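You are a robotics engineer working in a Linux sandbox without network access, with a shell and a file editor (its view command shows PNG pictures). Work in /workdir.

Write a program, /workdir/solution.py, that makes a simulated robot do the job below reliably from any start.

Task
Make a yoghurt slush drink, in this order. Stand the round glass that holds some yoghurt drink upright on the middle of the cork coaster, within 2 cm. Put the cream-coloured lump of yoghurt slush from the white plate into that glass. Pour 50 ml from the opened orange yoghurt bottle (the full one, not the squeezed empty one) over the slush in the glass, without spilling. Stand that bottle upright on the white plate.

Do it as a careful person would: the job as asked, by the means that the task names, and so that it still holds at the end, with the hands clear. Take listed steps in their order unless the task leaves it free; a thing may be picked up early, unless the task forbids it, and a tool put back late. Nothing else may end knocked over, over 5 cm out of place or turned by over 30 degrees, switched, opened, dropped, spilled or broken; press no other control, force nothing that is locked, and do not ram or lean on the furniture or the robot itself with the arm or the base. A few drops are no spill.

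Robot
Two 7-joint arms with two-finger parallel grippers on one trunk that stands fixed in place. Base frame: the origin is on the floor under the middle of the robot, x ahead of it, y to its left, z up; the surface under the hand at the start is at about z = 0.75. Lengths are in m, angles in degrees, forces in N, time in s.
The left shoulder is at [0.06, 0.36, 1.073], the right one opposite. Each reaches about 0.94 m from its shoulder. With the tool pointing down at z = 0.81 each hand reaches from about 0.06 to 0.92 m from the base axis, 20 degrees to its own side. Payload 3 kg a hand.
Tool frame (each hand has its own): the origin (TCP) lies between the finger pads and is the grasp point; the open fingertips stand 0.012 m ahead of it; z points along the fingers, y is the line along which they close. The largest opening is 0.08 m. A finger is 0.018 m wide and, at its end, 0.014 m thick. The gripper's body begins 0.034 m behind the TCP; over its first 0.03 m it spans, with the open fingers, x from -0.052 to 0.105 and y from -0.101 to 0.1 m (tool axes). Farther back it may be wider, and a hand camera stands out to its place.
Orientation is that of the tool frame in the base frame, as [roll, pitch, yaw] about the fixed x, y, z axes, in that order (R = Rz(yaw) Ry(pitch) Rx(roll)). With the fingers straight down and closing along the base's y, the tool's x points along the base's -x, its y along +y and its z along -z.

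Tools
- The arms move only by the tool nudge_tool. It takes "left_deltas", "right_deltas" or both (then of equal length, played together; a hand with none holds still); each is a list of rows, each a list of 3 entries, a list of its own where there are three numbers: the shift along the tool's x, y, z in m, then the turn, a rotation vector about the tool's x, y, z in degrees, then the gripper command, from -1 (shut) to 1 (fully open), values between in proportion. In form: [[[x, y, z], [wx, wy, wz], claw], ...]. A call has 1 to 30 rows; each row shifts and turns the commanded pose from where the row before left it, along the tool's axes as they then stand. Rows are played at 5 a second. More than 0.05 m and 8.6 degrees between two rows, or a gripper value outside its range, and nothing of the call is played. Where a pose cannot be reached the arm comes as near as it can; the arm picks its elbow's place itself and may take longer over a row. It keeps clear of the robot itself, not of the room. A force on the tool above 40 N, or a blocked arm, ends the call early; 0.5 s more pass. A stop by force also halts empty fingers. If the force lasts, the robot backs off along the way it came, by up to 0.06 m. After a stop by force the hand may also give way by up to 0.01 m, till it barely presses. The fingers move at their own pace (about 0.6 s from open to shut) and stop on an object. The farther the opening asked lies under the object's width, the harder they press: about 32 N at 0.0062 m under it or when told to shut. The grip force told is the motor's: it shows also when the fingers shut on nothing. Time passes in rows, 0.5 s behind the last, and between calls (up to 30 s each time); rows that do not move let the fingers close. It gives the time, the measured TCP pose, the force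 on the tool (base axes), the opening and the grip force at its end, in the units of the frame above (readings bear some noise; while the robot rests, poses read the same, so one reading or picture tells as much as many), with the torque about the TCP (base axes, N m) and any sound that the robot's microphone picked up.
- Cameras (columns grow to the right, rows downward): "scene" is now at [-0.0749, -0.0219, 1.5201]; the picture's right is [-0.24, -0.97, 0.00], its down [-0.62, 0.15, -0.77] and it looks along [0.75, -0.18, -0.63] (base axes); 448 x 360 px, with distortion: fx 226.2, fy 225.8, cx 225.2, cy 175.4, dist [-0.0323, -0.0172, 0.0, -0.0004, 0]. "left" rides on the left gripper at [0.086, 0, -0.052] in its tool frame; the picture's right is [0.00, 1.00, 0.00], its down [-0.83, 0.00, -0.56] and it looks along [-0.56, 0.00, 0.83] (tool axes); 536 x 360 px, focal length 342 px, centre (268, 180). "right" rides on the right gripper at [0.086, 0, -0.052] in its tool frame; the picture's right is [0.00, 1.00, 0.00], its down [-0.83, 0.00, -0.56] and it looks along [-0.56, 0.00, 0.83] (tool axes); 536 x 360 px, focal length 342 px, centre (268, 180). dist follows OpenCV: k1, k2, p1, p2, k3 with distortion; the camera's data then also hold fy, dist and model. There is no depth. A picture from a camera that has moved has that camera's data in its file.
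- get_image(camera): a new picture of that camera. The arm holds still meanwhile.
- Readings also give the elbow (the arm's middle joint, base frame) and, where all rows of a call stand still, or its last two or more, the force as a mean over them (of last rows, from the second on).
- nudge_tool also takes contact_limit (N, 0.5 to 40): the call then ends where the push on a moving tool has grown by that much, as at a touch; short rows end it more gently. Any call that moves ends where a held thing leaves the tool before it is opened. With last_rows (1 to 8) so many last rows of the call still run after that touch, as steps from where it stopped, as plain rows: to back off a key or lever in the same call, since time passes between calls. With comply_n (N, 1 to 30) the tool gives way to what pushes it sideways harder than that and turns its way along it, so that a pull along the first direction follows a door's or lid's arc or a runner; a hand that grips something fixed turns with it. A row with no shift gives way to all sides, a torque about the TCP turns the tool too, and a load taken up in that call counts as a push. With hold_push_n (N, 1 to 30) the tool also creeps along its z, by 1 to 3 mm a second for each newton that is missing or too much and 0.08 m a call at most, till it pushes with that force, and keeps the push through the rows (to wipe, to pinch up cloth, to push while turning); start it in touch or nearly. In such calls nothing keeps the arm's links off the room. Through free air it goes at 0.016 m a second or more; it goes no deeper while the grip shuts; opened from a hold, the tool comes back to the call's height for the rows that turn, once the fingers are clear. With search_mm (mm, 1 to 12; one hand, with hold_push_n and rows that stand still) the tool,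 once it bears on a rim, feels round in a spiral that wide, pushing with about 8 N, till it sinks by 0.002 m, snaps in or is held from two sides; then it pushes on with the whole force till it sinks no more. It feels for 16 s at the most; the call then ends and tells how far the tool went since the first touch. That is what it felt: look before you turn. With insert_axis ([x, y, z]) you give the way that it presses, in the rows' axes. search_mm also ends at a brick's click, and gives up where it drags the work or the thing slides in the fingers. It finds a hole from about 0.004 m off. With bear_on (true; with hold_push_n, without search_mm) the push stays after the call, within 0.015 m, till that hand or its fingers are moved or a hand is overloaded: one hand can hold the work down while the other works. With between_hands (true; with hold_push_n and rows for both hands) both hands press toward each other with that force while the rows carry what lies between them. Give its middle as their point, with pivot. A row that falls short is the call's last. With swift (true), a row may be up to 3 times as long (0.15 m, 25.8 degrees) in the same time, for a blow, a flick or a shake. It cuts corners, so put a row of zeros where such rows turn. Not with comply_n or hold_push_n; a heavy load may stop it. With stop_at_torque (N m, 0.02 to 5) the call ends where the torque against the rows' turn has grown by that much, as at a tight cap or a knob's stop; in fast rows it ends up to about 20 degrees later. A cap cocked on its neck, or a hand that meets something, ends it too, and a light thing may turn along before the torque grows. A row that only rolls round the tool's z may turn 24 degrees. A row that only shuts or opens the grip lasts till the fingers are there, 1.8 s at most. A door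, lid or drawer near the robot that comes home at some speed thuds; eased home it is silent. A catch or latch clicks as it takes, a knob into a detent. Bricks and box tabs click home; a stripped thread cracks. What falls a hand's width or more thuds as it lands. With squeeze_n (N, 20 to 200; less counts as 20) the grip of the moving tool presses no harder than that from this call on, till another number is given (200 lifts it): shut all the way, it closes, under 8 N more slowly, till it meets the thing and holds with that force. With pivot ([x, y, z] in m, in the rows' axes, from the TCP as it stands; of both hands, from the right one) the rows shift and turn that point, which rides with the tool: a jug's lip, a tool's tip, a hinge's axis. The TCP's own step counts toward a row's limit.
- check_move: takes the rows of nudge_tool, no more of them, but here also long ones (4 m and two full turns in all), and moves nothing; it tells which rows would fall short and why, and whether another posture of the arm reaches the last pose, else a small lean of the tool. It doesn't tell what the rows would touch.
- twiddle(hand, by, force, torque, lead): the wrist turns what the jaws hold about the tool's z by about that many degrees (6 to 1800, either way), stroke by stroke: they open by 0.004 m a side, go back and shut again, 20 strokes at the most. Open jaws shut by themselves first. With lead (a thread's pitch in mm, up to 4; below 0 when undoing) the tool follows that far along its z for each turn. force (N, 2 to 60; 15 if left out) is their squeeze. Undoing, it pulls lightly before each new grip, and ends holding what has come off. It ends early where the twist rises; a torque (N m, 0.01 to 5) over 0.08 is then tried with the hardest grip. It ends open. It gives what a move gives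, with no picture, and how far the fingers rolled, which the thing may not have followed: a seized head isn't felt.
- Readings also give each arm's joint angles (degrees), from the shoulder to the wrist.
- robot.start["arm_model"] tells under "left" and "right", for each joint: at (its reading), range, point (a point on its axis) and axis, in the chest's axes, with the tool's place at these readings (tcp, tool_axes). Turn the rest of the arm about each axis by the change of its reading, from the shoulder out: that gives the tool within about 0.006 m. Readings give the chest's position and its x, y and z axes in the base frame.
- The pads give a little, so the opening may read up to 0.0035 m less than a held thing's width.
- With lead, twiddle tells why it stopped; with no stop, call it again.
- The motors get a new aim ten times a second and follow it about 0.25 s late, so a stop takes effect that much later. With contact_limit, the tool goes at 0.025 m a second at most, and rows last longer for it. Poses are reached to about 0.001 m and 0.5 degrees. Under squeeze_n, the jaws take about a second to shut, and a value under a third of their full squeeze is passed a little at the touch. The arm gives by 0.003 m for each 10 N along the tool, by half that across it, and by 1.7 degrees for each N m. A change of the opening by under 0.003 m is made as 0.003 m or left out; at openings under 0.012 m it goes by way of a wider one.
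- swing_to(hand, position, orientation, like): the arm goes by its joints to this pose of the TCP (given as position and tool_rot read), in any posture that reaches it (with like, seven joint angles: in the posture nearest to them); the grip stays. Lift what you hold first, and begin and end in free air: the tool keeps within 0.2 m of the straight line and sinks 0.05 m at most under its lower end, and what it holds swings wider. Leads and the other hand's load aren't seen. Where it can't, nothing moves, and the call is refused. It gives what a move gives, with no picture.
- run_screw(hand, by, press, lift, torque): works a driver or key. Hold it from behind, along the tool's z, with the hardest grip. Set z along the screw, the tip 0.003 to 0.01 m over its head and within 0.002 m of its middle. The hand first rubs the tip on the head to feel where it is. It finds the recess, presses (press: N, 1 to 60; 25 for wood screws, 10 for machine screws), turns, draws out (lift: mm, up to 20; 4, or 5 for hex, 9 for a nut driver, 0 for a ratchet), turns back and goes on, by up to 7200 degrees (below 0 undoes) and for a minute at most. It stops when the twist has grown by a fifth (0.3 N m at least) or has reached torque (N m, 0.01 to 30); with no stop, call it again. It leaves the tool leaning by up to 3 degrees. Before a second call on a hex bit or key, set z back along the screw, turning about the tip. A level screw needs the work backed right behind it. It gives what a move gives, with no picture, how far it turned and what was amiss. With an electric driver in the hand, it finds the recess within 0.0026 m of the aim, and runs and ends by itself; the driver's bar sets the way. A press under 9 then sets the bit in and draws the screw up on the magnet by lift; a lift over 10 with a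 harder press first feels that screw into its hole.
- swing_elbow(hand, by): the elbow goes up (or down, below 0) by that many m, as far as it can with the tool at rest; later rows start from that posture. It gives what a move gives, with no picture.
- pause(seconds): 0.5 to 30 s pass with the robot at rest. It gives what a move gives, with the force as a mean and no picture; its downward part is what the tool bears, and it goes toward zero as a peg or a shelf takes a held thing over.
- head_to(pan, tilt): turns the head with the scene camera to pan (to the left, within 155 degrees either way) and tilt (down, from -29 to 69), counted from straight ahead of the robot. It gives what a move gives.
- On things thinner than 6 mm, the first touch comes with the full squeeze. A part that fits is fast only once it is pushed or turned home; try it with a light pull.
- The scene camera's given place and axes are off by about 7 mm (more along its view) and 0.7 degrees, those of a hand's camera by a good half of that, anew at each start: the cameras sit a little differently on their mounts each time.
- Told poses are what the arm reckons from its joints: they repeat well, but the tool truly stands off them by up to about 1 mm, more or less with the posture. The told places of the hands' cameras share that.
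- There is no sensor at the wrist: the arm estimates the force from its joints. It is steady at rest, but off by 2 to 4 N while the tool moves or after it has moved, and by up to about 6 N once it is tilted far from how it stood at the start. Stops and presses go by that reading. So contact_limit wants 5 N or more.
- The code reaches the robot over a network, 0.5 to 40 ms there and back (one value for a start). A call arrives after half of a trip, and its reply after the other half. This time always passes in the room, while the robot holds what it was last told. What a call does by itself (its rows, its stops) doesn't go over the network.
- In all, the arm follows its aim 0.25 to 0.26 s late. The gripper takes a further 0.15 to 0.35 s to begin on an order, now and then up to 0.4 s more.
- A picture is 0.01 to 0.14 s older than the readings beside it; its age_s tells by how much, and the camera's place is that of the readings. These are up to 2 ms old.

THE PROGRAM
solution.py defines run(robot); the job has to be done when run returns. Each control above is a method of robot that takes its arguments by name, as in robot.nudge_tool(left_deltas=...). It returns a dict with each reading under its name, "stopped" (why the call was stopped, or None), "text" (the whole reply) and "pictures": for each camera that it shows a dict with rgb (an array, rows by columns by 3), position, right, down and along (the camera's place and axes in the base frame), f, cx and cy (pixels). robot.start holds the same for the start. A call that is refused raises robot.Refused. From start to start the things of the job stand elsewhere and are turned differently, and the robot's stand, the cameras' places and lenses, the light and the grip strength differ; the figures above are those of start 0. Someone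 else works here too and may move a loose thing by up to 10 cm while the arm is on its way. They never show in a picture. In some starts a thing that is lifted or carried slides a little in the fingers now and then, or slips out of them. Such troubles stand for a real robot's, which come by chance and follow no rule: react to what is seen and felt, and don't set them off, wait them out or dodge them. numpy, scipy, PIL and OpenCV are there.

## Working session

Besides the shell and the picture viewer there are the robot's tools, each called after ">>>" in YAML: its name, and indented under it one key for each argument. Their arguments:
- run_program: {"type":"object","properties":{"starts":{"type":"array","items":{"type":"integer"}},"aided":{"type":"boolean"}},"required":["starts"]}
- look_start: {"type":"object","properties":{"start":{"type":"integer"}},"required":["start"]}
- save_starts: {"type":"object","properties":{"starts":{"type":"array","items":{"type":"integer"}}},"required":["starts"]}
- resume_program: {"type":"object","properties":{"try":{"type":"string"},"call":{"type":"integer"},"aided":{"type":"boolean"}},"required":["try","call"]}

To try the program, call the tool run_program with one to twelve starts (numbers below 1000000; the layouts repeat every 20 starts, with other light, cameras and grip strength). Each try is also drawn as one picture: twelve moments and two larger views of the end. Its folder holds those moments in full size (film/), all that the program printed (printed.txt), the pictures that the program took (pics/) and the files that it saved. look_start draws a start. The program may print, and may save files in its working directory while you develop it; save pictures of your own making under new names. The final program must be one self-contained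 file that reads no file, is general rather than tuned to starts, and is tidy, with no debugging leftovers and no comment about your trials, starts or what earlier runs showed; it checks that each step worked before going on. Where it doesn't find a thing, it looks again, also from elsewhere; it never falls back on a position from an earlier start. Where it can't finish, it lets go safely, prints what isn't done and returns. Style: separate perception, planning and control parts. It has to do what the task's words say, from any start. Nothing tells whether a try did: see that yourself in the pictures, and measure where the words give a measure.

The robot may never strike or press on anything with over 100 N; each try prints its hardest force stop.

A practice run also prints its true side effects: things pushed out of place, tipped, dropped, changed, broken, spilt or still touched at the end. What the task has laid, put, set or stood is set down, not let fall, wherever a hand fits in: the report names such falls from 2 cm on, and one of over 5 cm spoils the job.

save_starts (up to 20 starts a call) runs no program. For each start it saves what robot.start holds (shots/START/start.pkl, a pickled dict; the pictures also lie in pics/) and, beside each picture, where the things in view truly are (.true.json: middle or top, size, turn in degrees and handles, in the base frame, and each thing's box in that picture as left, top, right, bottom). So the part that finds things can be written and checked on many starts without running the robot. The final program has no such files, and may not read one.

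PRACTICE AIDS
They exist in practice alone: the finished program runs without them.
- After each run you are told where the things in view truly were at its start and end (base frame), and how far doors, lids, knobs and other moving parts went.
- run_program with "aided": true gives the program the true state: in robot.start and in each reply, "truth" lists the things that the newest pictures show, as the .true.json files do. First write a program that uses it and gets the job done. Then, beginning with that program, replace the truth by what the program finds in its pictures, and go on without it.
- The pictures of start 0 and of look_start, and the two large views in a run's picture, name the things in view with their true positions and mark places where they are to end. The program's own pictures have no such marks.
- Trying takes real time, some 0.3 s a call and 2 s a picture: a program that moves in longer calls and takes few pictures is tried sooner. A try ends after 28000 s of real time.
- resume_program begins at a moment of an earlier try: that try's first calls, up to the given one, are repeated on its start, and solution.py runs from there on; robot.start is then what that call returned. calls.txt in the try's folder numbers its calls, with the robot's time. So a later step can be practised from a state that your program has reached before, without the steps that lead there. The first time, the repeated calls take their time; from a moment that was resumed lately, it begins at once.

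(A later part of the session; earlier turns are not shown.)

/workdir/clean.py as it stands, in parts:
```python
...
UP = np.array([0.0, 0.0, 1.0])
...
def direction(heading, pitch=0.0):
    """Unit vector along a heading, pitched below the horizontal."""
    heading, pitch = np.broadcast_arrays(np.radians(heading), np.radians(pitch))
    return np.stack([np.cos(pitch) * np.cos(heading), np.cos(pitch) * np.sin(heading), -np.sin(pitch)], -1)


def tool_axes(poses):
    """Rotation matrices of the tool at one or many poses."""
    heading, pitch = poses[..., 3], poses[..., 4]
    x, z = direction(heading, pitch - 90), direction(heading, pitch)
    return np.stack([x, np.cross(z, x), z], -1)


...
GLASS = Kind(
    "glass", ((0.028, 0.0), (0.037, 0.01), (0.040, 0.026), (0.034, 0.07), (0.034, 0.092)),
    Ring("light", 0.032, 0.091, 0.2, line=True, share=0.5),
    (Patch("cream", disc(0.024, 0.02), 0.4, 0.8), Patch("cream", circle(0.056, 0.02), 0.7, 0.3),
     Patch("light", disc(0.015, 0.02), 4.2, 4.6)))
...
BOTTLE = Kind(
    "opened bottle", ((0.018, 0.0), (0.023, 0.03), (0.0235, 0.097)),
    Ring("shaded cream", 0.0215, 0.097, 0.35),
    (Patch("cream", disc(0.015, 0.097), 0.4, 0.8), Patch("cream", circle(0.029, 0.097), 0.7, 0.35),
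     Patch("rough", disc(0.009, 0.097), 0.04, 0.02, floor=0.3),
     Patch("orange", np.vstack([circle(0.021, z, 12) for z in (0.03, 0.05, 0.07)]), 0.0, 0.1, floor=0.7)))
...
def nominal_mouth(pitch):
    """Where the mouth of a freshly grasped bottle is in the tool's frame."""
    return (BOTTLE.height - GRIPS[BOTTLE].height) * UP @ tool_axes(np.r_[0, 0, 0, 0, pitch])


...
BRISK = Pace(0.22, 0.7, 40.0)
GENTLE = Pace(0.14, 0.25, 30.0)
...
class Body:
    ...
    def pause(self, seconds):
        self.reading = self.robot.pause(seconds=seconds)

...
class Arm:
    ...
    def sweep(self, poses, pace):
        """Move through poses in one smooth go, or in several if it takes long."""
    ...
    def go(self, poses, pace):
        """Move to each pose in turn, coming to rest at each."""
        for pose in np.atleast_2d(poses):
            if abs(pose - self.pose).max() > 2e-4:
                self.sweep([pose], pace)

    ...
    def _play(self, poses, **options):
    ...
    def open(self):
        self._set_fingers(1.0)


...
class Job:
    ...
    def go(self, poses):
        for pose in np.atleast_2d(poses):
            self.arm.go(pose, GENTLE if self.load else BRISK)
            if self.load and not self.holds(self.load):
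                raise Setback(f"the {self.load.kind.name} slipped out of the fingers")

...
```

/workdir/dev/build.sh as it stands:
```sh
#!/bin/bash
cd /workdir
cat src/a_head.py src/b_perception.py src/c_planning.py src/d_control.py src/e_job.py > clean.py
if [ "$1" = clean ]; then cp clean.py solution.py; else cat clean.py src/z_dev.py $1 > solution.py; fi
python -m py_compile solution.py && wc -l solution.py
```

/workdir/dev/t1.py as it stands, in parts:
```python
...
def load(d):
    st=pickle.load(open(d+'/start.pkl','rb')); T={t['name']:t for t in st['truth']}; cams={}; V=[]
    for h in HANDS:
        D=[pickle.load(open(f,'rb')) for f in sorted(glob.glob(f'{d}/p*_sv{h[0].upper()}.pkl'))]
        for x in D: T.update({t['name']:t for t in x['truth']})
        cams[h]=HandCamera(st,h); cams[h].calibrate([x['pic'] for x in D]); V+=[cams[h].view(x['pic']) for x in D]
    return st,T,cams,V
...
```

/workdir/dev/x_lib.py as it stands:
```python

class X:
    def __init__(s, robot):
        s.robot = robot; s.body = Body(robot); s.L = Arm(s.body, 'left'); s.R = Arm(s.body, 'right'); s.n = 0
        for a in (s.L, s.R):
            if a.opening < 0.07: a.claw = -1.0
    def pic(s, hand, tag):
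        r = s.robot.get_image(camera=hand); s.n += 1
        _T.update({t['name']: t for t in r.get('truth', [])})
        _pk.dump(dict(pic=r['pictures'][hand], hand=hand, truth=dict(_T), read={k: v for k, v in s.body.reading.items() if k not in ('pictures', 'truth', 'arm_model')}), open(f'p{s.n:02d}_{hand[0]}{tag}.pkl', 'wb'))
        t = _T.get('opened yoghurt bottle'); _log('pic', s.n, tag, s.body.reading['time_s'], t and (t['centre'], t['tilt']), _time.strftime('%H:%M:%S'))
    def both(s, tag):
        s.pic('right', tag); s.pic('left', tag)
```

```bash
cd /workdir; grep pic runs/011_start0/log.txt; cat > dev/pv.py <<'E'
import sys,pickle,glob,numpy as np,cv2
from PIL import Image
run=sys.argv[1]; sz=int(sys.argv[2]) if len(sys.argv)>2 else 300; cols=int(sys.argv[3]) if len(sys.argv)>3 else 4
pat=sys.argv[4] if len(sys.argv)>4 else 'p*_*.pkl'
fs=sorted(glob.glob(f'{run}/{pat}'),key=lambda f:(f.split('/')[-1][4]!='r',f)); ims=[]
for f in fs:
    im=pickle.load(open(f,'rb'))['pic']['rgb']; n=f.split('/')[-1][:-4]
    im=im[::-1,::-1][:,88:448] if n[4]=='r' else im[:,88:448]
    im=cv2.resize(np.ascontiguousarray(im),(sz,sz),interpolation=cv2.INTER_AREA); cv2.putText(im,n,(2,12),0,0.45,(255,0,0),1); ims.append(im)
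while len(ims)%cols: ims.append(ims[0]*0)
Image.fromarray(np.vstack([np.hstack(ims[i:i+cols]) for i in range(0,len(ims),cols)])).save('pics/a.png')
E
python dev/pv.py runs/011_start0 320 4
```

```text
pic 1 0 162.8 ([0.494, -0.019, 0.874], 1) 21:51:24
pic 2 0 162.8 ([0.494, -0.019, 0.874], 1) 21:51:25
pic 3 60a 166.6 ([0.511, -0.017, 0.861], 60) 21:51:57
pic 4 60a 166.6 ([0.511, -0.017, 0.861], 60) 21:51:59
pic 5 60b 169.1 ([0.511, -0.017, 0.861], 60) 21:52:19
pic 6 60b 169.1 ([0.511, -0.017, 0.861], 60) 21:52:20
pic 7 22 171.6 ([0.524, -0.013, 0.87], 23) 21:52:37
pic 8 22 171.6 ([0.524, -0.013, 0.87], 23) 21:52:38
pic 9 22b 174.2 ([0.524, -0.013, 0.87], 23) 21:52:44
pic 10 22b 174.2 ([0.524, -0.013, 0.87], 23) 21:52:45
pic 11 0b 175.9 ([0.494, -0.021, 0.875], 0) 21:52:50
pic 12 0b 175.9 ([0.494, -0.021, 0.875], 0) 21:52:51
pic 13 0c 178.5 ([0.494, -0.021, 0.875], 0) 21:52:57
pic 14 0c 178.5 ([0.494, -0.021, 0.875], 0) 21:52:58
```

View /workdir/pics/a.png

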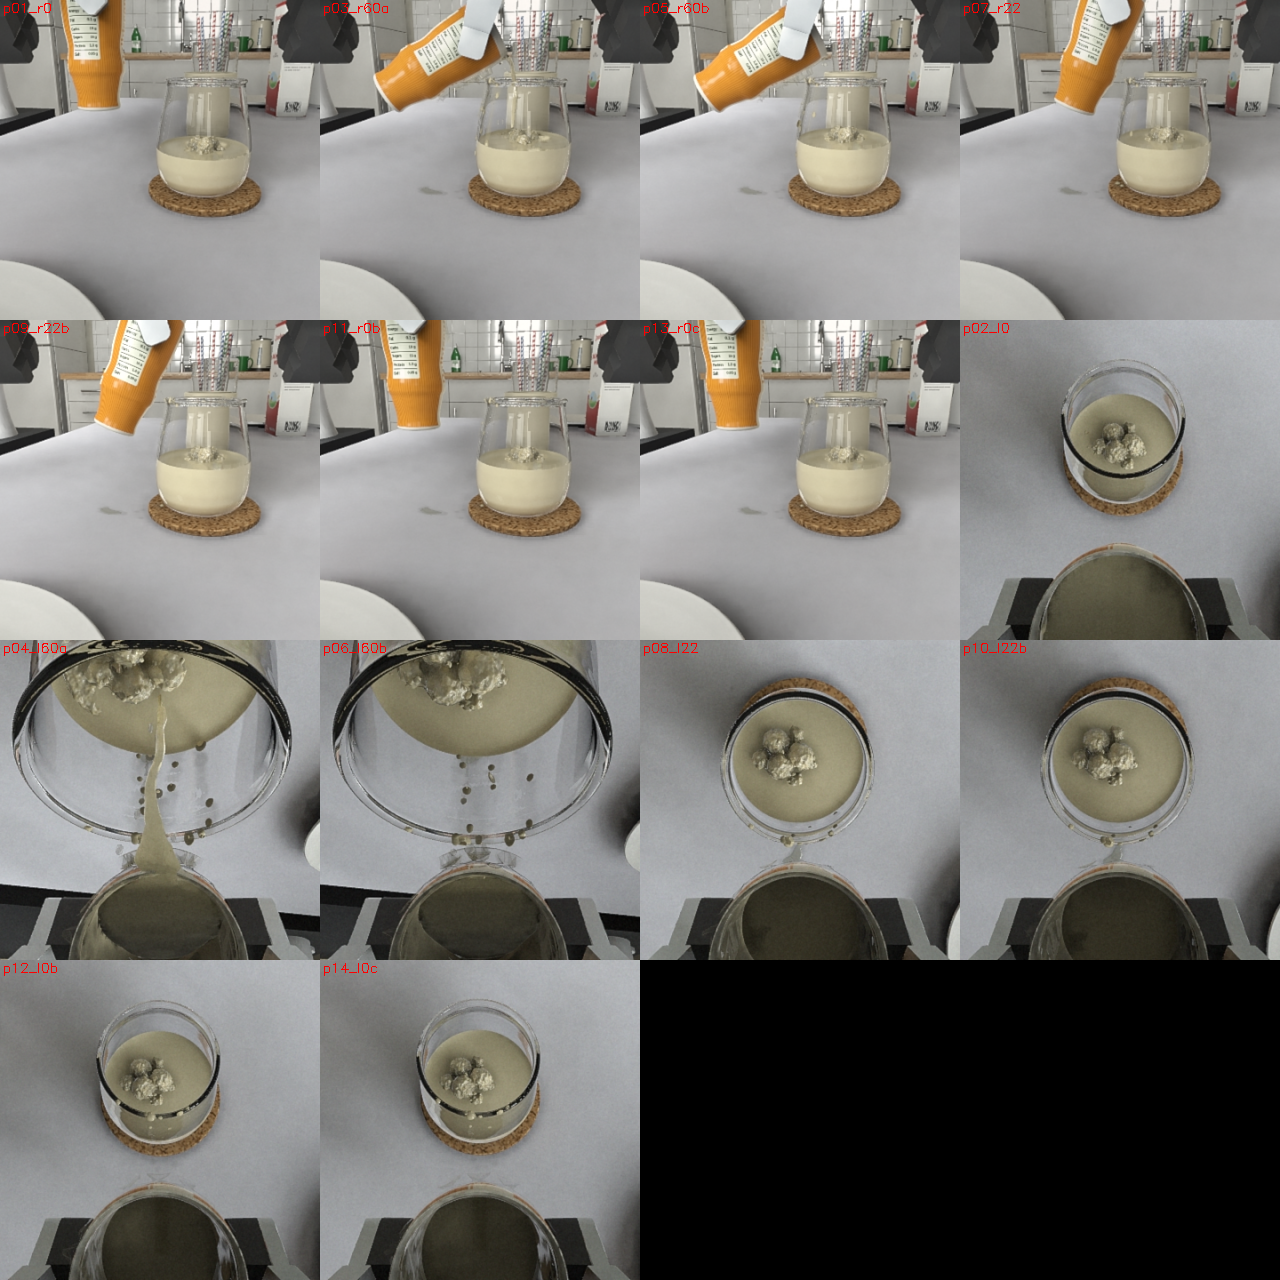

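```bash
cd /workdir; grep -n -A8 "def lip_pose" runs/005_start0/solution.py; python - <<'E'
import pickle,glob,numpy as np,cv2
from PIL import Image
def P(f):
    d=pickle.load(open(f,'rb')); return d.get('pic',d)['rgb']
def z(im,x0,y0,w=220,h=165,s=3): return cv2.resize(np.ascontiguousarray(im[y0:y0+h,x0:x0+w]),None,fx=s,fy=s,interpolation=cv2.INTER_CUBIC)
a=z(P('runs/005_start0/p33_right.pkl')[::-1,::-1],80,80); b=z(P('runs/005_start0/p32_left.pkl'),158,150)
c=z(P('runs/011_start0/p03_r60a.pkl')[::-1,::-1],150,20,220,230)[:495]; d=z(P('runs/011_start0/p06_l60b.pkl'),158,195)
Image.fromarray(np.vstack([np.hstack([a,b]),np.hstack([c,d])])).save('pics/a.png')
E
```

```text
51:def lip_pose(g,az,alpha,th,h=0.019,zrim=0.848):
52-    a=np.radians(az);t=np.radians(th); f=np.array([np.cos(a),np.sin(a),0]);up=np.array([0,0,1.])
53-    u=np.sin(t)*f+np.cos(t)*up; v=np.cos(t)*f-np.sin(t)*up
54-    inset=0.018
55-    lip=np.array([g[0],g[1],0])-(0.034-inset)*f+up*(zrim+0.006+inset/np.tan(np.radians(max(th,20))))
56-    return lip-0.023*v-h*u, tool(az,alpha+th,1)
57-import numpy as np
58-from scipy.spatial.transform import Rotation as Rot
59-def skew(a): return np.array([[0,-a[2],a[1]],[a[2],0,-a[0]],[-a[1],a[0],0]])
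```

View /workdir/pics/a.png

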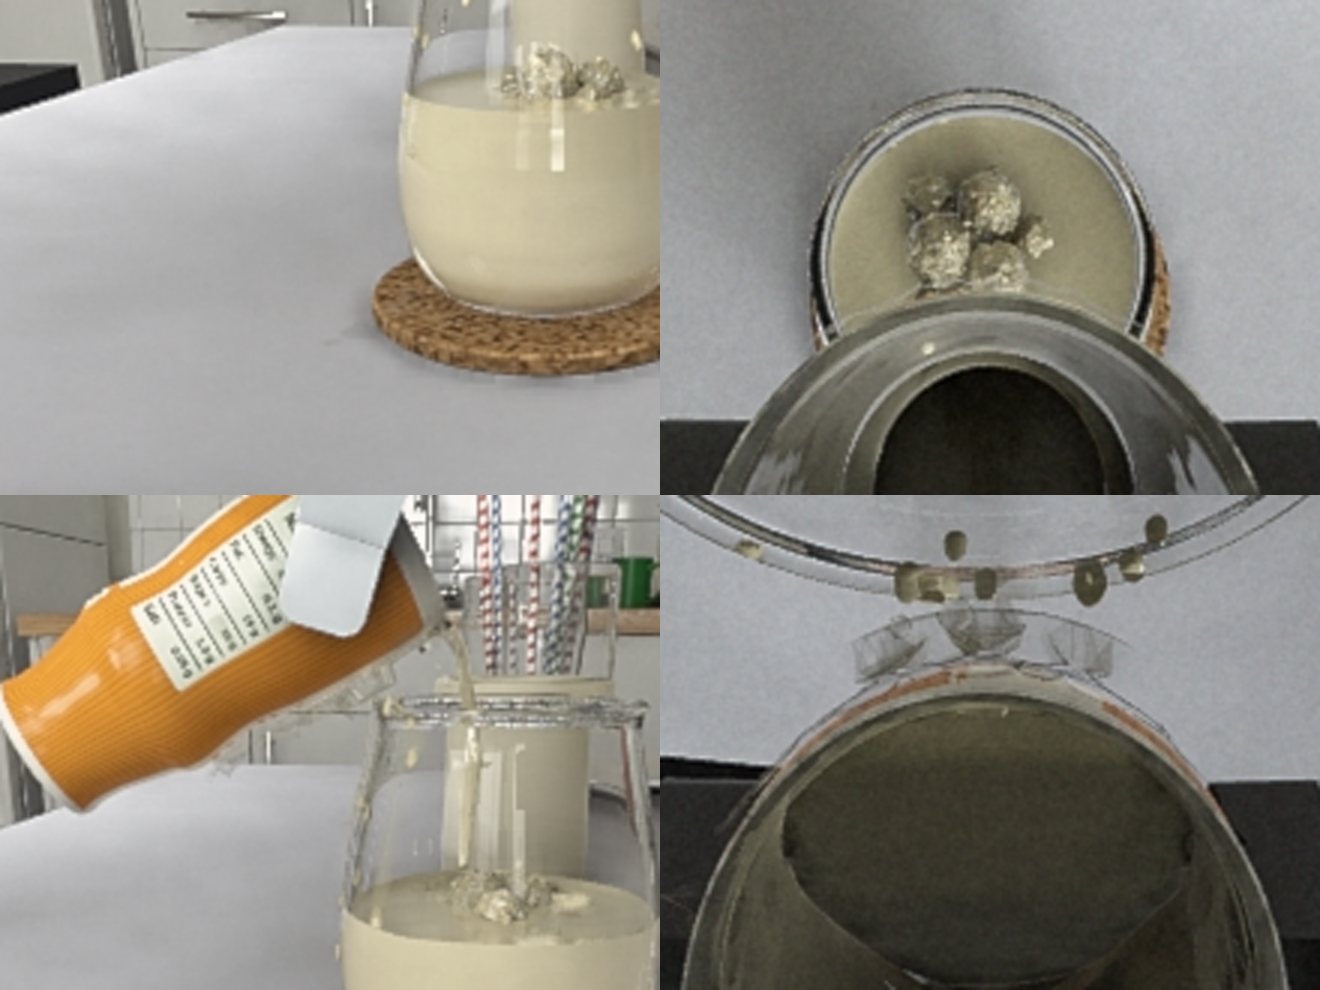

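```bash
cd /workdir; cat >> dev/x_lib.py <<'E'

def pp(glass, mouth, heading, pitch, tilt, inset=0.018, t0=18):
    angle = np.radians(max(tilt, 1))
    height = min(0.105, (inset * np.cos(angle) + 0.006) / np.sin(angle))
    back = GLASS.profile[-1][0] - np.interp(tilt, [0, t0], [-0.03, inset])
    lip = glass + (GLASS.height + height) * UP - back * direction(heading)
    pose = np.r_[0, 0, 0, heading, pitch + tilt]
    pose[:3] = lip - BOTTLE.radius * direction(heading, tilt) - tool_axes(pose) @ mouth
    return pose
E
cat > dev/x_p1.py <<'E'

def run(robot):
    x = X(robot); g = np.array([0.578, 0.002, 0.756]); m = nominal_mouth(46)
    x.R.pose[3] %= 360
    x.R.go([[0.56, -0.3, 1.1, 275, 110], [0.56, -0.17, 0.95, 280, 125], [0.56, -0.16, 0.895, 280, 128]], BRISK)
    P = lambda a: pp(g, m, 15, 46, a, 0.026, 15)
    x.L.go(P(0), GENTLE)
    x.L.sweep([P(a) for a in np.linspace(0, 15, 6)], GENTLE); x.both('15')
    x.L._play(np.array([P(a) for a in np.linspace(15, 39, 21)[1:]])); x.both('39')
    x.L._play(np.array([P(a) for a in np.linspace(39, 63, 21)[1:]])); x.both('63a')
    x.body.pause(2.0); x.both('63b')
    x.L.sweep([P(a) for a in np.linspace(63, 0, 30)], GENTLE); x.both('0b')
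E
dev/build.sh "dev/x_lib.py dev/x_p1.py"
```

```text
1364 solution.py
```

>>> resume_program:
  try: "runs/010_start0"
  call: 94
  aided: true

```text
start 0: the program crashed; ended at 165 s after 5 calls; force stops 1, the hardest at 42 N; side effects: yoghurt open is still touched; picture: runs/012_start0/film.png
truly, at the start (base frame, m): round glass middle [0.852, -0.159, 0.796], turned -90.0 degrees; coaster middle [0.58, 0.002, 0.753], turned 48.0 degrees; lump of yoghurt slush middle [0.49, -0.23, 0.777], turned -90.0 degrees; opened yoghurt bottle middle [0.754, 0.256, 0.799], turned -10.0 degrees; side plate middle [0.49, -0.23, 0.76], turned -90.0 degrees; green ice cream ball middle [0.631, -0.388, 0.779], turned -50.0 degrees; blue ice cream ball middle [0.613, -0.42, 0.779], turned -10.0 degrees; green ice cream ball middle [0.668, -0.388, 0.779], turned -90.0 degrees; blue ice cream ball middle [0.63, -0.408, 0.767], turned 110.0 degrees; green ice cream ball middle [0.65, -0.395, 0.767], turned 70.0 degrees; small bowl middle [0.65, -0.42, 0.773], turned -90.0 degrees; green ice cream ball middle [0.628, -0.433, 0.767], turned 150.0 degrees; green ice cream ball middle [0.65, -0.42, 0.767], turned -90.0 degrees; blue ice cream ball middle [0.687, -0.421, 0.779], turned -130.0 degrees; mug middle [0.57, 0.245, 0.797], turned 110.0 degrees; green ice cream ball middle [0.671, -0.408, 0.767], turned 30.0 degrees
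truly, at the end (base frame, m): round glass middle [0.578, 0.002, 0.802], turned -75.0 degrees; coaster middle [0.58, 0.002, 0.753], turned 48.0 degrees; lump of yoghurt slush middle [0.578, 0.004, 0.782], turned -81.0 degrees; opened yoghurt bottle middle [0.45, -0.019, 0.8], turned -42.0 degrees; side plate middle [0.49, -0.23, 0.76], turned -90.0 degrees; mug middle [0.57, 0.245, 0.797], turned 110.0 degrees; small bowl middle [0.65, -0.42, 0.773], turned -90.0 degrees; crumpled foil lid middle [0.751, 0.082, 0.753], turned -38.0 degrees; foil lid of the white yoghurt bottle middle [0.879, -0.04, 0.846]; white yoghurt bottle middle [0.876, -0.041, 0.799], turned 110.0 degrees; bar spoon middle [0.525, -0.51, 0.754], turned 88.0 degrees; foil lid of the dark blue yoghurt bottle middle [0.909, -0.098, 0.846]; dark blue yoghurt bottle middle [0.906, -0.098, 0.799], turned 99.0 degrees; foil lid of the frosted yoghurt bottle middle [0.939, -0.051, 0.846]; tall glass middle [0.59, 0.35, 0.825], turned -90.0 degrees; teaspoon middle [0.66, -0.535, 0.757], turned 6.0 degrees
Traceback (most recent call last):
  File "solution.py", line 1359, in run
    x.L.go(P(0), GENTLE)
    ~~~~~~^^^^^^^^^^^^^^
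  File "solution.py", line 885, in go
    self.sweep([pose], pace)
    ~~~~~~~~~~^^^^^^^^^^^^^^
  File "solution.py", line 879, in sweep
    self._play(np.array([np.interp((part + eased) * times[-1] / parts, times, values) for values in path.T]).T)
    ~~~~~~~~~~^^^^^^^^^^^^^^^^^^^^^^^^^^^^^^^^^^^^^^^^^^^^^^^^^^^^^^^^^^^^^^^^^^^^^^^^^^^^^^^^^^^^^^^^^^^^^^^^^
  File "solution.py", line 903, in _play
    raise Setback(f"the {self.hand} arm did not get through a move ({stopped or 'it fell short'})")
<run_path>.Setback: the left arm did not get through a move (stopped in row 11 (left hand): the force on the tool passed its limit at 42 N (the readings are from after the stop); the commanded pose is now the measured one)
```

```bash
cd /workdir; grep pic runs/012_start0/log.txt; python dev/pv.py runs/012_start0 330 4
```

```text
Traceback (most recent call last):
  File "/workdir/dev/pv.py", line 11, in <module>
    Image.fromarray(np.vstack([np.hstack(ims[i:i+cols]) for i in range(0,len(ims),cols)])).save('pics/a.png')
                    ~~~~~~~~~^^^^^^^^^^^^^^^^^^^^^^^^^^^^^^^^^^^^^^^^^^^^^^^^^^^^^^^^^^^^
ValueError: need at least one array to concatenate
```

View /workdir/pics/a.png

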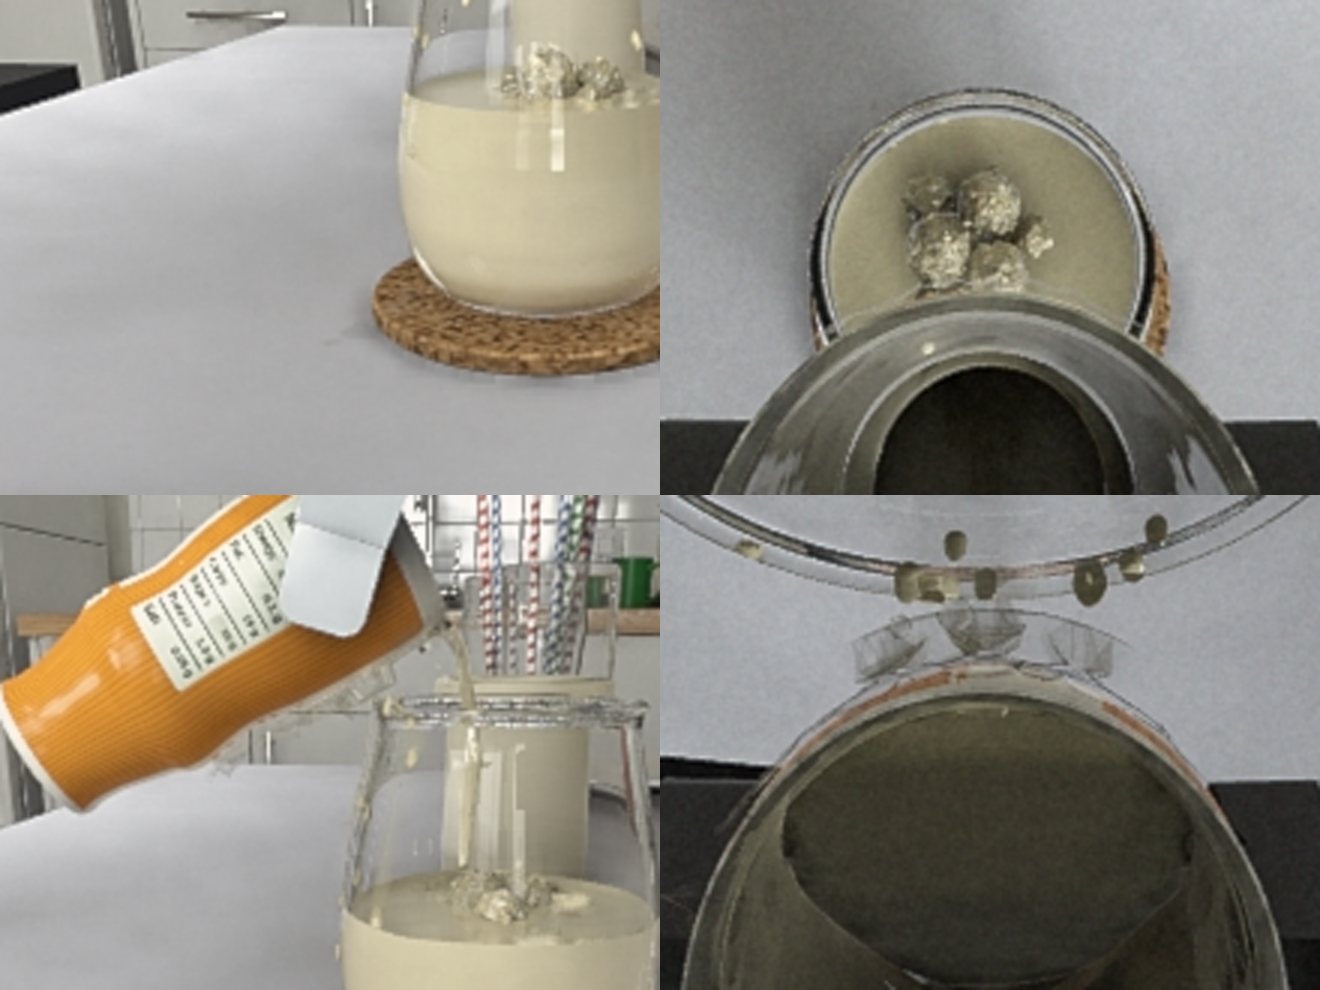

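```bash
cd /workdir; cut -c1-200 runs/012_start0/log.txt; tail -7 runs/012_start0/calls.txt; head -8 runs/011_start0/log.txt | cut -c1-200
```

```text
    t155.6 r n16 [0.4624, -0.4303, 1.1495] w 0.0798 F [0.9, -1.5, 0.6] q [9, -34, -18, 141, -7, 63, -22] 
    t159.3 r n16 [0.5598, -0.3006, 1.1008] w 0.0798 F [-0.6, -1.0, 0.4] q [40, -10, -38, 124, 15, 65, -99] 
    t161.5 r n8 [0.5598, -0.1704, 0.9495] w 0.0798 F [-0.3, -2.4, 0.7] q [44, 10, -33, 128, 52, 55, -124] 
    t162.8 r n4 [0.5601, -0.1599, 0.8955] w 0.0798 F [-1.2, -1.4, 1.3] q [44, 19, -32, 127, 63, 56, -133] 
    t165.4 l n29 [0.4442, -0.0197, 0.8186] w 0.0422 F [0.7, 2.0, -2.1] q [57, 25, -5, 130, -84, 38, -38] stopped in row 11 (left hand): the force on the tool passed its limit at 42 N (the readings are
93 150.3 s get_image
94 151.9 s nudge_tool
95 155.6 s nudge_tool
96 159.3 s nudge_tool
97 161.5 s nudge_tool
98 162.8 s nudge_tool
99 165.4 s nudge_tool
    t155.6 r n16 [0.4624, -0.4303, 1.1495] w 0.0798 F [0.9, -1.5, 0.6] q [9, -34, -18, 141, -7, 63, -22] 
    t159.3 r n16 [0.5598, -0.3006, 1.1008] w 0.0798 F [-0.6, -1.0, 0.4] q [40, -10, -38, 124, 15, 65, -99] 
    t161.5 r n8 [0.5706, -0.1703, 0.9493] w 0.0798 F [-0.1, -1.8, 0.6] q [43, 12, -32, 126, 53, 56, -124] 
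    t162.8 r n4 [0.57, -0.1603, 0.8751] w 0.0798 F [-1.5, -1.6, 1.5] q [42, 23, -30, 124, 65, 56, -135] 
pic 1 0 162.8 ([0.494, -0.019, 0.874], 1) 21:51:24
pic 2 0 162.8 ([0.494, -0.019, 0.874], 1) 21:51:25
    t166.6 l n16 [0.5356, -0.0099, 0.8764] w 0.0426 F [1.9, -1.1, -1.8] q [17, 30, 20, 107, 3, 55, -132] 
pic 3 60a 166.6 ([0.511, -0.017, 0.861], 60) 21:51:57
```

View /workdir/runs/012_start0/film.png

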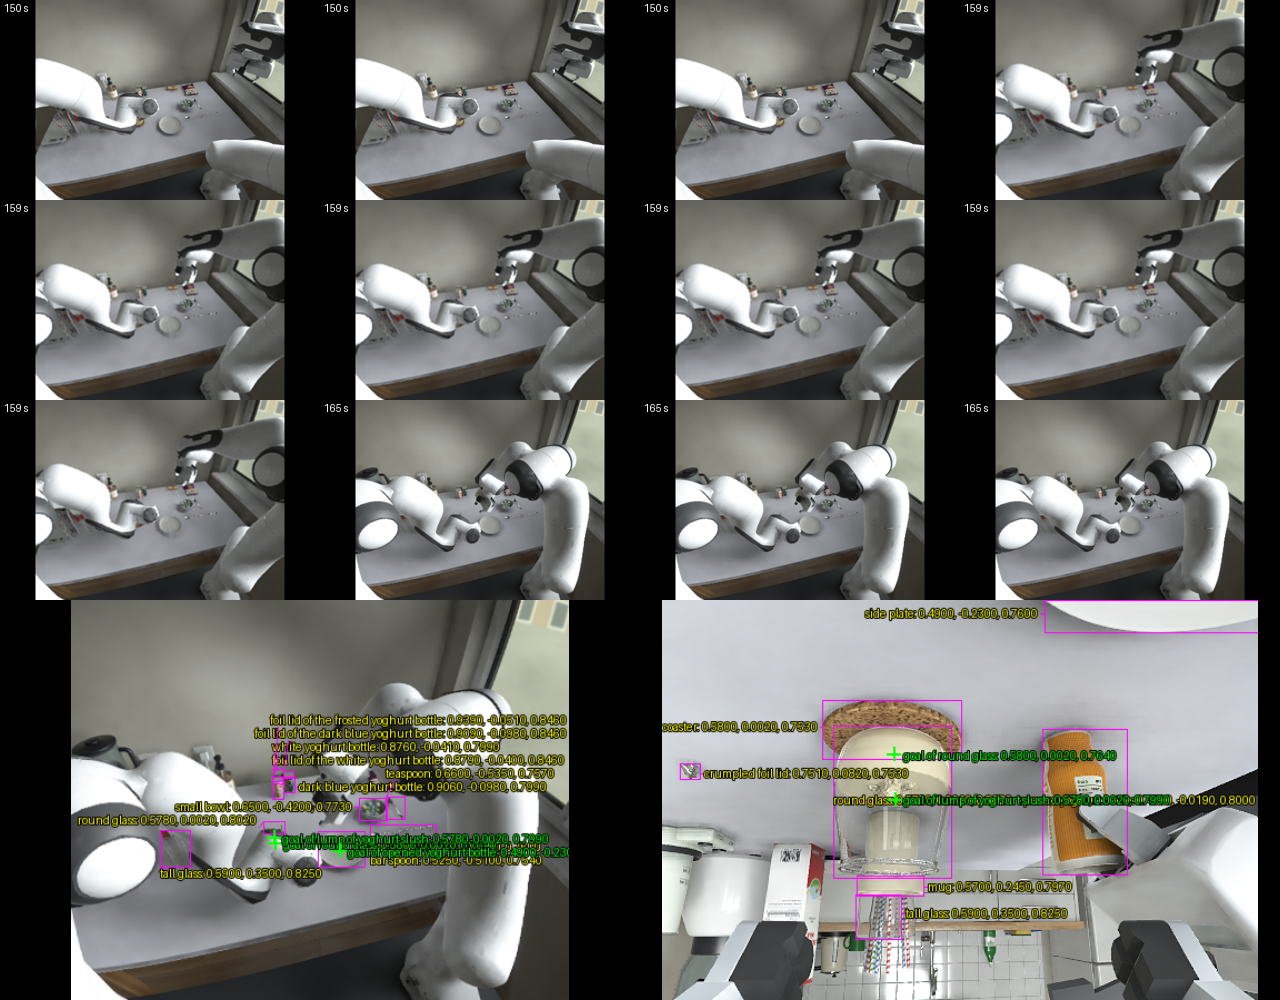

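```bash
cd /workdir; sed -i 's/np\.r_\[0, 0, 0, /np.r_[np.zeros(3), /' src/*.py dev/x_lib.py; grep -n "np.zeros(3), " src/*.py dev/x_lib.py; dev/build.sh "dev/x_lib.py dev/x_p1.py"
```

```text
src/c_planning.py:119:    pose = np.r_[np.zeros(3), heading, pitch]
src/c_planning.py:160:    pose = np.r_[np.zeros(3), heading, pitch + tilt]
src/c_planning.py:172:    return (BOTTLE.height - GRIPS[BOTTLE].height) * UP @ tool_axes(np.r_[np.zeros(3), 0, pitch])
dev/x_lib.py:20:    pose = np.r_[np.zeros(3), heading, pitch + tilt]
1364 solution.py
```

>>> resume_program:
  try: "runs/010_start0"
  call: 94
  aided: true

```text
start 0: the program ran to its end; ended at 181 s after 20 calls; force stops 0; side effects: yoghurt open is still touched; picture: runs/013_start0/film.png
truly, at the start (base frame, m): round glass middle [0.852, -0.159, 0.796], turned -90.0 degrees; coaster middle [0.58, 0.002, 0.753], turned 48.0 degrees; lump of yoghurt slush middle [0.49, -0.23, 0.777], turned -90.0 degrees; opened yoghurt bottle middle [0.754, 0.256, 0.799], turned -10.0 degrees; side plate middle [0.49, -0.23, 0.76], turned -90.0 degrees; green ice cream ball middle [0.631, -0.388, 0.779], turned -50.0 degrees; blue ice cream ball middle [0.613, -0.42, 0.779], turned -10.0 degrees; green ice cream ball middle [0.668, -0.388, 0.779], turned -90.0 degrees; blue ice cream ball middle [0.63, -0.408, 0.767], turned 110.0 degrees; green ice cream ball middle [0.65, -0.395, 0.767], turned 70.0 degrees; small bowl middle [0.65, -0.42, 0.773], turned -90.0 degrees; green ice cream ball middle [0.628, -0.433, 0.767], turned 150.0 degrees; green ice cream ball middle [0.65, -0.42, 0.767], turned -90.0 degrees; blue ice cream ball middle [0.687, -0.421, 0.779], turned -130.0 degrees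; mug middle [0.57, 0.245, 0.797], turned 110.0 degrees; green ice cream ball middle [0.671, -0.408, 0.767], turned 30.0 degrees
truly, at the end (base frame, m): round glass middle [0.578, 0.002, 0.802], turned -75.0 degrees; coaster middle [0.58, 0.002, 0.753], turned 48.0 degrees; lump of yoghurt slush middle [0.577, 0.009, 0.79], turned -96.0 degrees; opened yoghurt bottle middle [0.494, -0.02, 0.904], turned -41.0 degrees; side plate middle [0.49, -0.23, 0.76], turned -90.0 degrees; small bowl middle [0.65, -0.42, 0.773], turned -90.0 degrees; mug middle [0.57, 0.245, 0.797], turned 110.0 degrees; crumpled foil lid middle [0.751, 0.082, 0.753], turned -38.0 degrees; foil lid of the white yoghurt bottle middle [0.879, -0.04, 0.846]; white yoghurt bottle middle [0.876, -0.041, 0.799], turned 110.0 degrees; bar spoon middle [0.525, -0.51, 0.754], turned 88.0 degrees; foil lid of the dark blue yoghurt bottle middle [0.909, -0.098, 0.846]; dark blue yoghurt bottle middle [0.906, -0.098, 0.799], turned 99.0 degrees; foil lid of the frosted yoghurt bottle middle [0.939, -0.051, 0.846]; tall glass middle [0.59, 0.35, 0.825], turned -90.0 degrees; teaspoon middle [0.66, -0.535, 0.757], turned 6.0 degrees
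```

```bash
cd /workdir; grep pic runs/013_start0/log.txt; python dev/pv.py runs/013_start0 330 4
```

```text
pic 1 15 165.8 ([0.536, -0.01, 0.911], 15) 21:58:26
pic 2 15 165.8 ([0.536, -0.01, 0.911], 15) 21:58:28
pic 3 39 170.4 ([0.523, -0.013, 0.867], 39) 21:59:07
pic 4 39 170.4 ([0.523, -0.013, 0.867], 39) 21:59:09
pic 5 63a 174.9 ([0.518, -0.015, 0.866], 63) 21:59:55
pic 6 63a 174.9 ([0.518, -0.015, 0.866], 63) 21:59:57
pic 7 63b 177.5 ([0.518, -0.015, 0.866], 63) 22:00:12
pic 8 63b 177.5 ([0.518, -0.015, 0.866], 63) 22:00:14
pic 9 0b 181.4 ([0.494, -0.02, 0.904], 0) 22:00:36
pic 10 0b 181.4 ([0.494, -0.02, 0.904], 1) 22:00:37
```

View /workdir/pics/a.png

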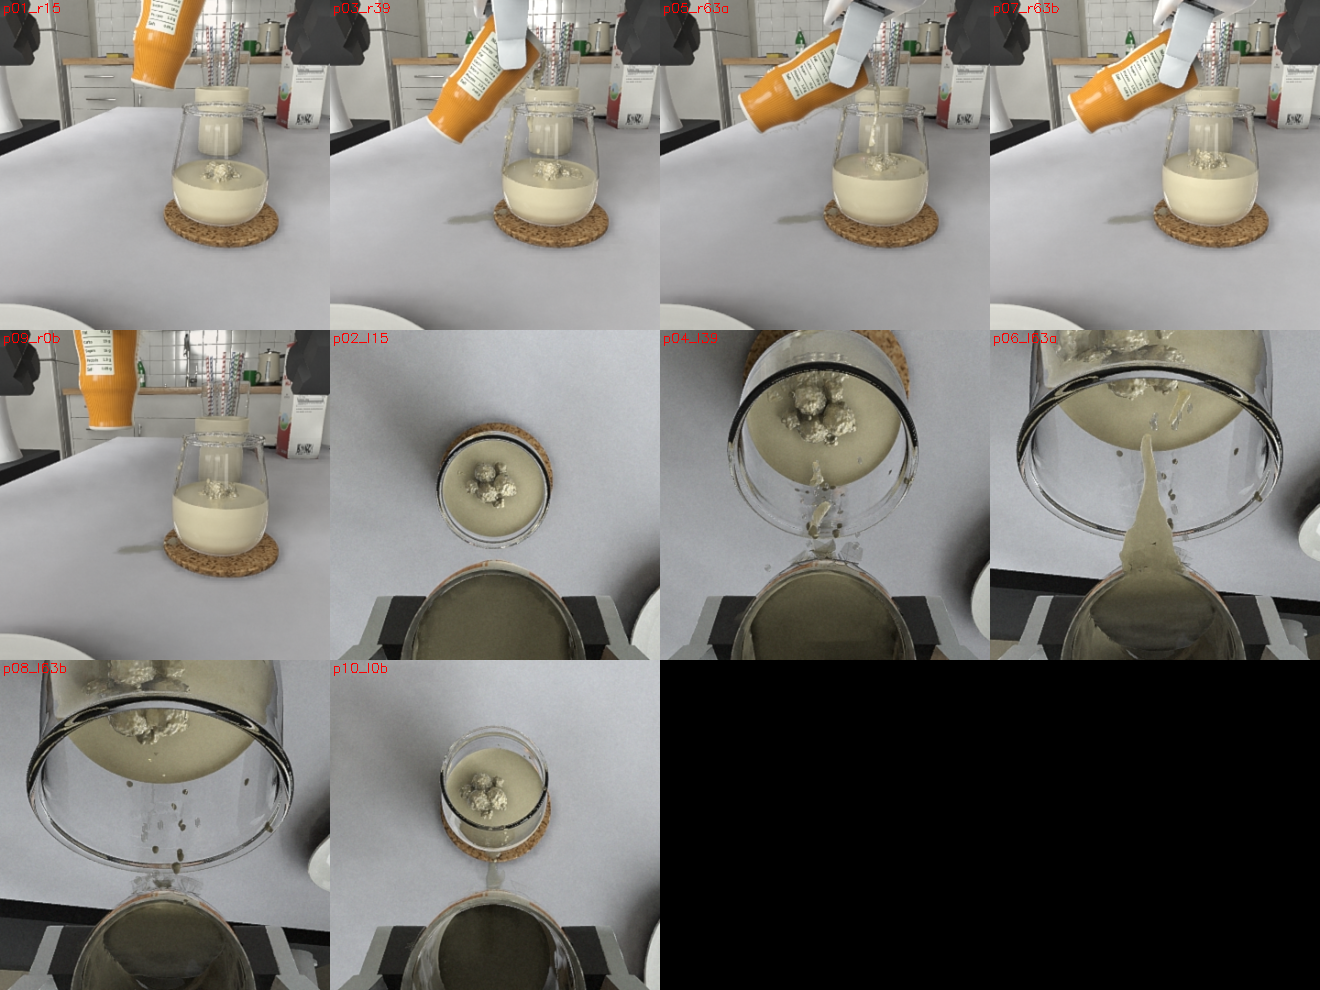

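```bash
cd /workdir; sed -i 's/def pp(glass, mouth, heading, pitch, tilt, inset=0.018, t0=18):/def pp(glass, mouth, heading, pitch, tilt, inset=0.018, t0=18, room=0.006):/; s/np.cos(angle) + 0.006) \/ np.sin(angle))/np.cos(angle) + room) \/ np.sin(angle))/' dev/x_lib.py
cat > dev/x_p1.py <<'E'

def run(robot):
    x = X(robot); g = np.array([0.578, 0.002, 0.756]); m = nominal_mouth(46)
    x.R.pose[3] %= 360
    x.R.go([[0.56, -0.3, 1.1, 275, 110], [0.56, -0.17, 0.95, 280, 125], [0.56, -0.16, 0.895, 280, 128]], BRISK)
    P = lambda a: pp(g, m, 15, 46, a, 0.018, 18, 0.002)
    x.L.sweep([P(a) for a in np.linspace(4, 20, 6)], GENTLE); x.both('20')
    x.L._play(np.array([P(a) for a in np.linspace(20, 44, 9)[1:]])); x.both('44')
    x.L._play(np.array([P(a) for a in np.linspace(44, 63, 9)[1:]]))
    x.body.pause(2.0); x.both('63b')
    x.L.sweep([P(a) for a in np.linspace(63, 0, 30)], GENTLE); x.both('0b')
E
dev/build.sh "dev/x_lib.py dev/x_p1.py"
```

```text
1363 solution.py
```

>>> resume_program:
  try: "runs/010_start0"
  call: 94
  aided: true

```text
start 0: the program ran to its end; ended at 176 s after 17 calls; force stops 0; side effects: yoghurt open is still touched; picture: runs/014_start0/film.png
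truly, at the start (base frame, m): round glass middle [0.852, -0.159, 0.796], turned -90.0 degrees; coaster middle [0.58, 0.002, 0.753], turned 48.0 degrees; lump of yoghurt slush middle [0.49, -0.23, 0.777], turned -90.0 degrees; opened yoghurt bottle middle [0.754, 0.256, 0.799], turned -10.0 degrees; side plate middle [0.49, -0.23, 0.76], turned -90.0 degrees; green ice cream ball middle [0.631, -0.388, 0.779], turned -50.0 degrees; blue ice cream ball middle [0.613, -0.42, 0.779], turned -10.0 degrees; green ice cream ball middle [0.668, -0.388, 0.779], turned -90.0 degrees; blue ice cream ball middle [0.63, -0.408, 0.767], turned 110.0 degrees; green ice cream ball middle [0.65, -0.395, 0.767], turned 70.0 degrees; small bowl middle [0.65, -0.42, 0.773], turned -90.0 degrees; green ice cream ball middle [0.628, -0.433, 0.767], turned 150.0 degrees; green ice cream ball middle [0.65, -0.42, 0.767], turned -90.0 degrees; blue ice cream ball middle [0.687, -0.421, 0.779], turned -130.0 degrees; mug middle [0.57, 0.245, 0.797], turned 110.0 degrees; green ice cream ball middle [0.671, -0.408, 0.767], turned 30.0 degrees
truly, at the end (base frame, m): round glass middle [0.578, 0.002, 0.802], turned -75.0 degrees; coaster middle [0.58, 0.002, 0.753], turned 48.0 degrees; lump of yoghurt slush middle [0.583, 0.008, 0.791], turned -93.0 degrees; opened yoghurt bottle middle [0.494, -0.021, 0.904], turned -41.0 degrees; side plate middle [0.49, -0.23, 0.76], turned -90.0 degrees; small bowl middle [0.65, -0.42, 0.773], turned -90.0 degrees; mug middle [0.57, 0.245, 0.797], turned 110.0 degrees; crumpled foil lid middle [0.751, 0.082, 0.753], turned -38.0 degrees; foil lid of the white yoghurt bottle middle [0.879, -0.04, 0.846]; white yoghurt bottle middle [0.876, -0.041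, 0.799], turned 110.0 degrees; bar spoon middle [0.525, -0.51, 0.754], turned 88.0 degrees; foil lid of the dark blue yoghurt bottle middle [0.909, -0.098, 0.846]; dark blue yoghurt bottle middle [0.906, -0.098, 0.799], turned 99.0 degrees; foil lid of the frosted yoghurt bottle middle [0.939, -0.051, 0.846]; tall glass middle [0.59, 0.35, 0.825], turned -90.0 degrees; teaspoon middle [0.66, -0.535, 0.757], turned 6.0 degrees
```

```bash
cd /workdir; python dev/pv.py runs/014_start0 330 4
```

```text
(no output)
```

View /workdir/pics/a.png

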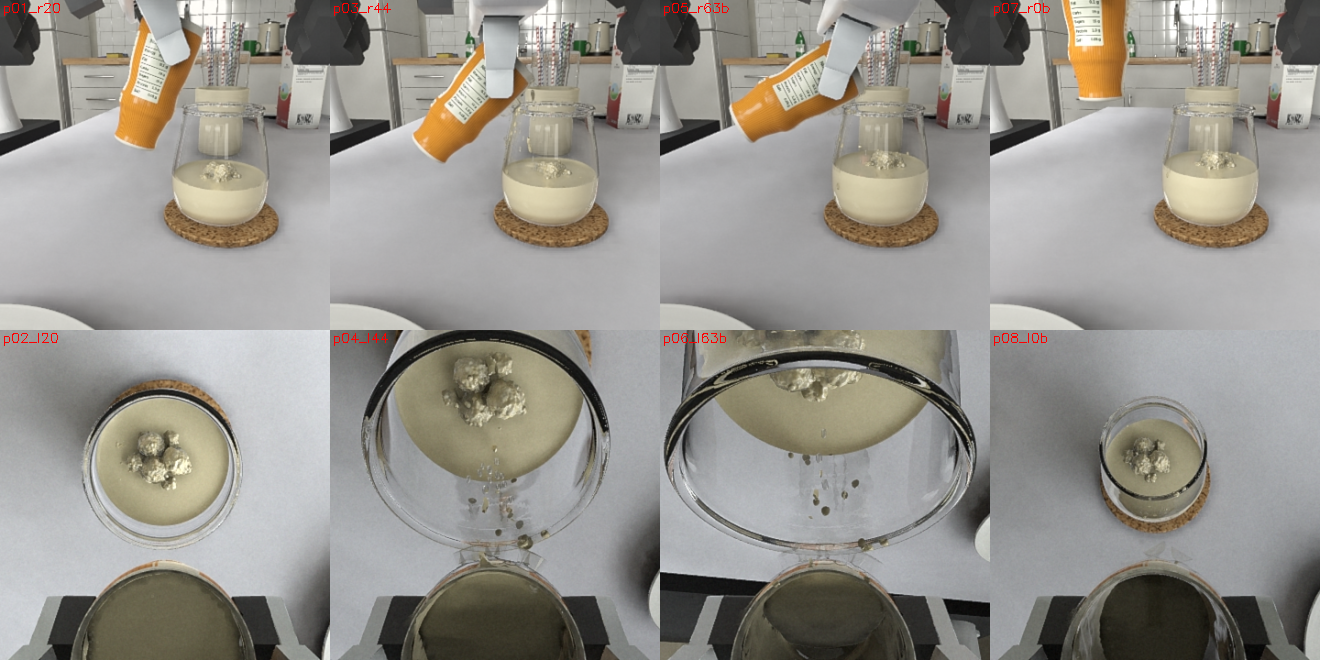

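```bash
cd /workdir; cat > dev/x_p2.py <<'E'

def run(robot):
    x = X(robot); g = np.array([0.47, -0.02, 0.73]); m = nominal_mouth(46)
    P = lambda a: pp(g, m, 15, 46, a, 0.018, 18, 0.002)
    x.L.go(P(0), GENTLE); x.body.pause(1.0); x.pic('left', '0')
    for top in TOPS:
        x.L.sweep([P(a) for a in np.linspace(4, 20, 6)], GENTLE)
        x.L._play(np.array([P(a) for a in np.linspace(20, top, int((top - 20) / 3) + 2)[1:]]))
        x.body.pause(2.5); x.pic('left', f't{top}')
        x.L.sweep([P(a) for a in np.linspace(top, 0, 30)], GENTLE); x.body.pause(1.5); x.pic('left', f'u{top}')
E
echo "TOPS=(63,)" > dev/x_t.py; dev/build.sh "dev/x_lib.py dev/x_t.py dev/x_p2.py"
```

```text
1363 solution.py
```

>>> resume_program:
  try: "runs/010_start0"
  call: 94
  aided: true

```text
start 0: the program ran to its end; ended at 170 s after 10 calls; force stops 0; side effects: spilled 46 ml or g; yoghurt open is still touched; something was spilt; picture: runs/015_start0/film.png
truly, at the start (base frame, m): round glass middle [0.852, -0.159, 0.796], turned -90.0 degrees; coaster middle [0.58, 0.002, 0.753], turned 48.0 degrees; lump of yoghurt slush middle [0.49, -0.23, 0.777], turned -90.0 degrees; opened yoghurt bottle middle [0.754, 0.256, 0.799], turned -10.0 degrees; side plate middle [0.49, -0.23, 0.76], turned -90.0 degrees; green ice cream ball middle [0.631, -0.388, 0.779], turned -50.0 degrees; blue ice cream ball middle [0.613, -0.42, 0.779], turned -10.0 degrees; green ice cream ball middle [0.668, -0.388, 0.779], turned -90.0 degrees; blue ice cream ball middle [0.63, -0.408, 0.767], turned 110.0 degrees; green ice cream ball middle [0.65, -0.395, 0.767], turned 70.0 degrees; small bowl middle [0.65, -0.42, 0.773], turned -90.0 degrees; green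 ice cream ball middle [0.628, -0.433, 0.767], turned 150.0 degrees; green ice cream ball middle [0.65, -0.42, 0.767], turned -90.0 degrees; blue ice cream ball middle [0.687, -0.421, 0.779], turned -130.0 degrees; mug middle [0.57, 0.245, 0.797], turned 110.0 degrees; green ice cream ball middle [0.671, -0.408, 0.767], turned 30.0 degrees
truly, at the end (base frame, m): round glass middle [0.578, 0.002, 0.802], turned -75.0 degrees; coaster middle [0.58, 0.002, 0.753], turned 48.0 degrees; opened yoghurt bottle middle [0.385, -0.043, 0.878], turned -40.0 degrees; side plate middle [0.49, -0.23, 0.76], turned -90.0 degrees; mug middle [0.57, 0.245, 0.797], turned 110.0 degrees; green ice cream ball middle [0.631, -0.388, 0.779], turned -50.0 degrees
```

```bash
cd /workdir; echo "TOPS=(34,42,50,57,69,76,84,100)" > dev/x_t.py; dev/build.sh "dev/x_lib.py dev/x_t.py dev/x_p2.py"
```

```text
1363 solution.py
```

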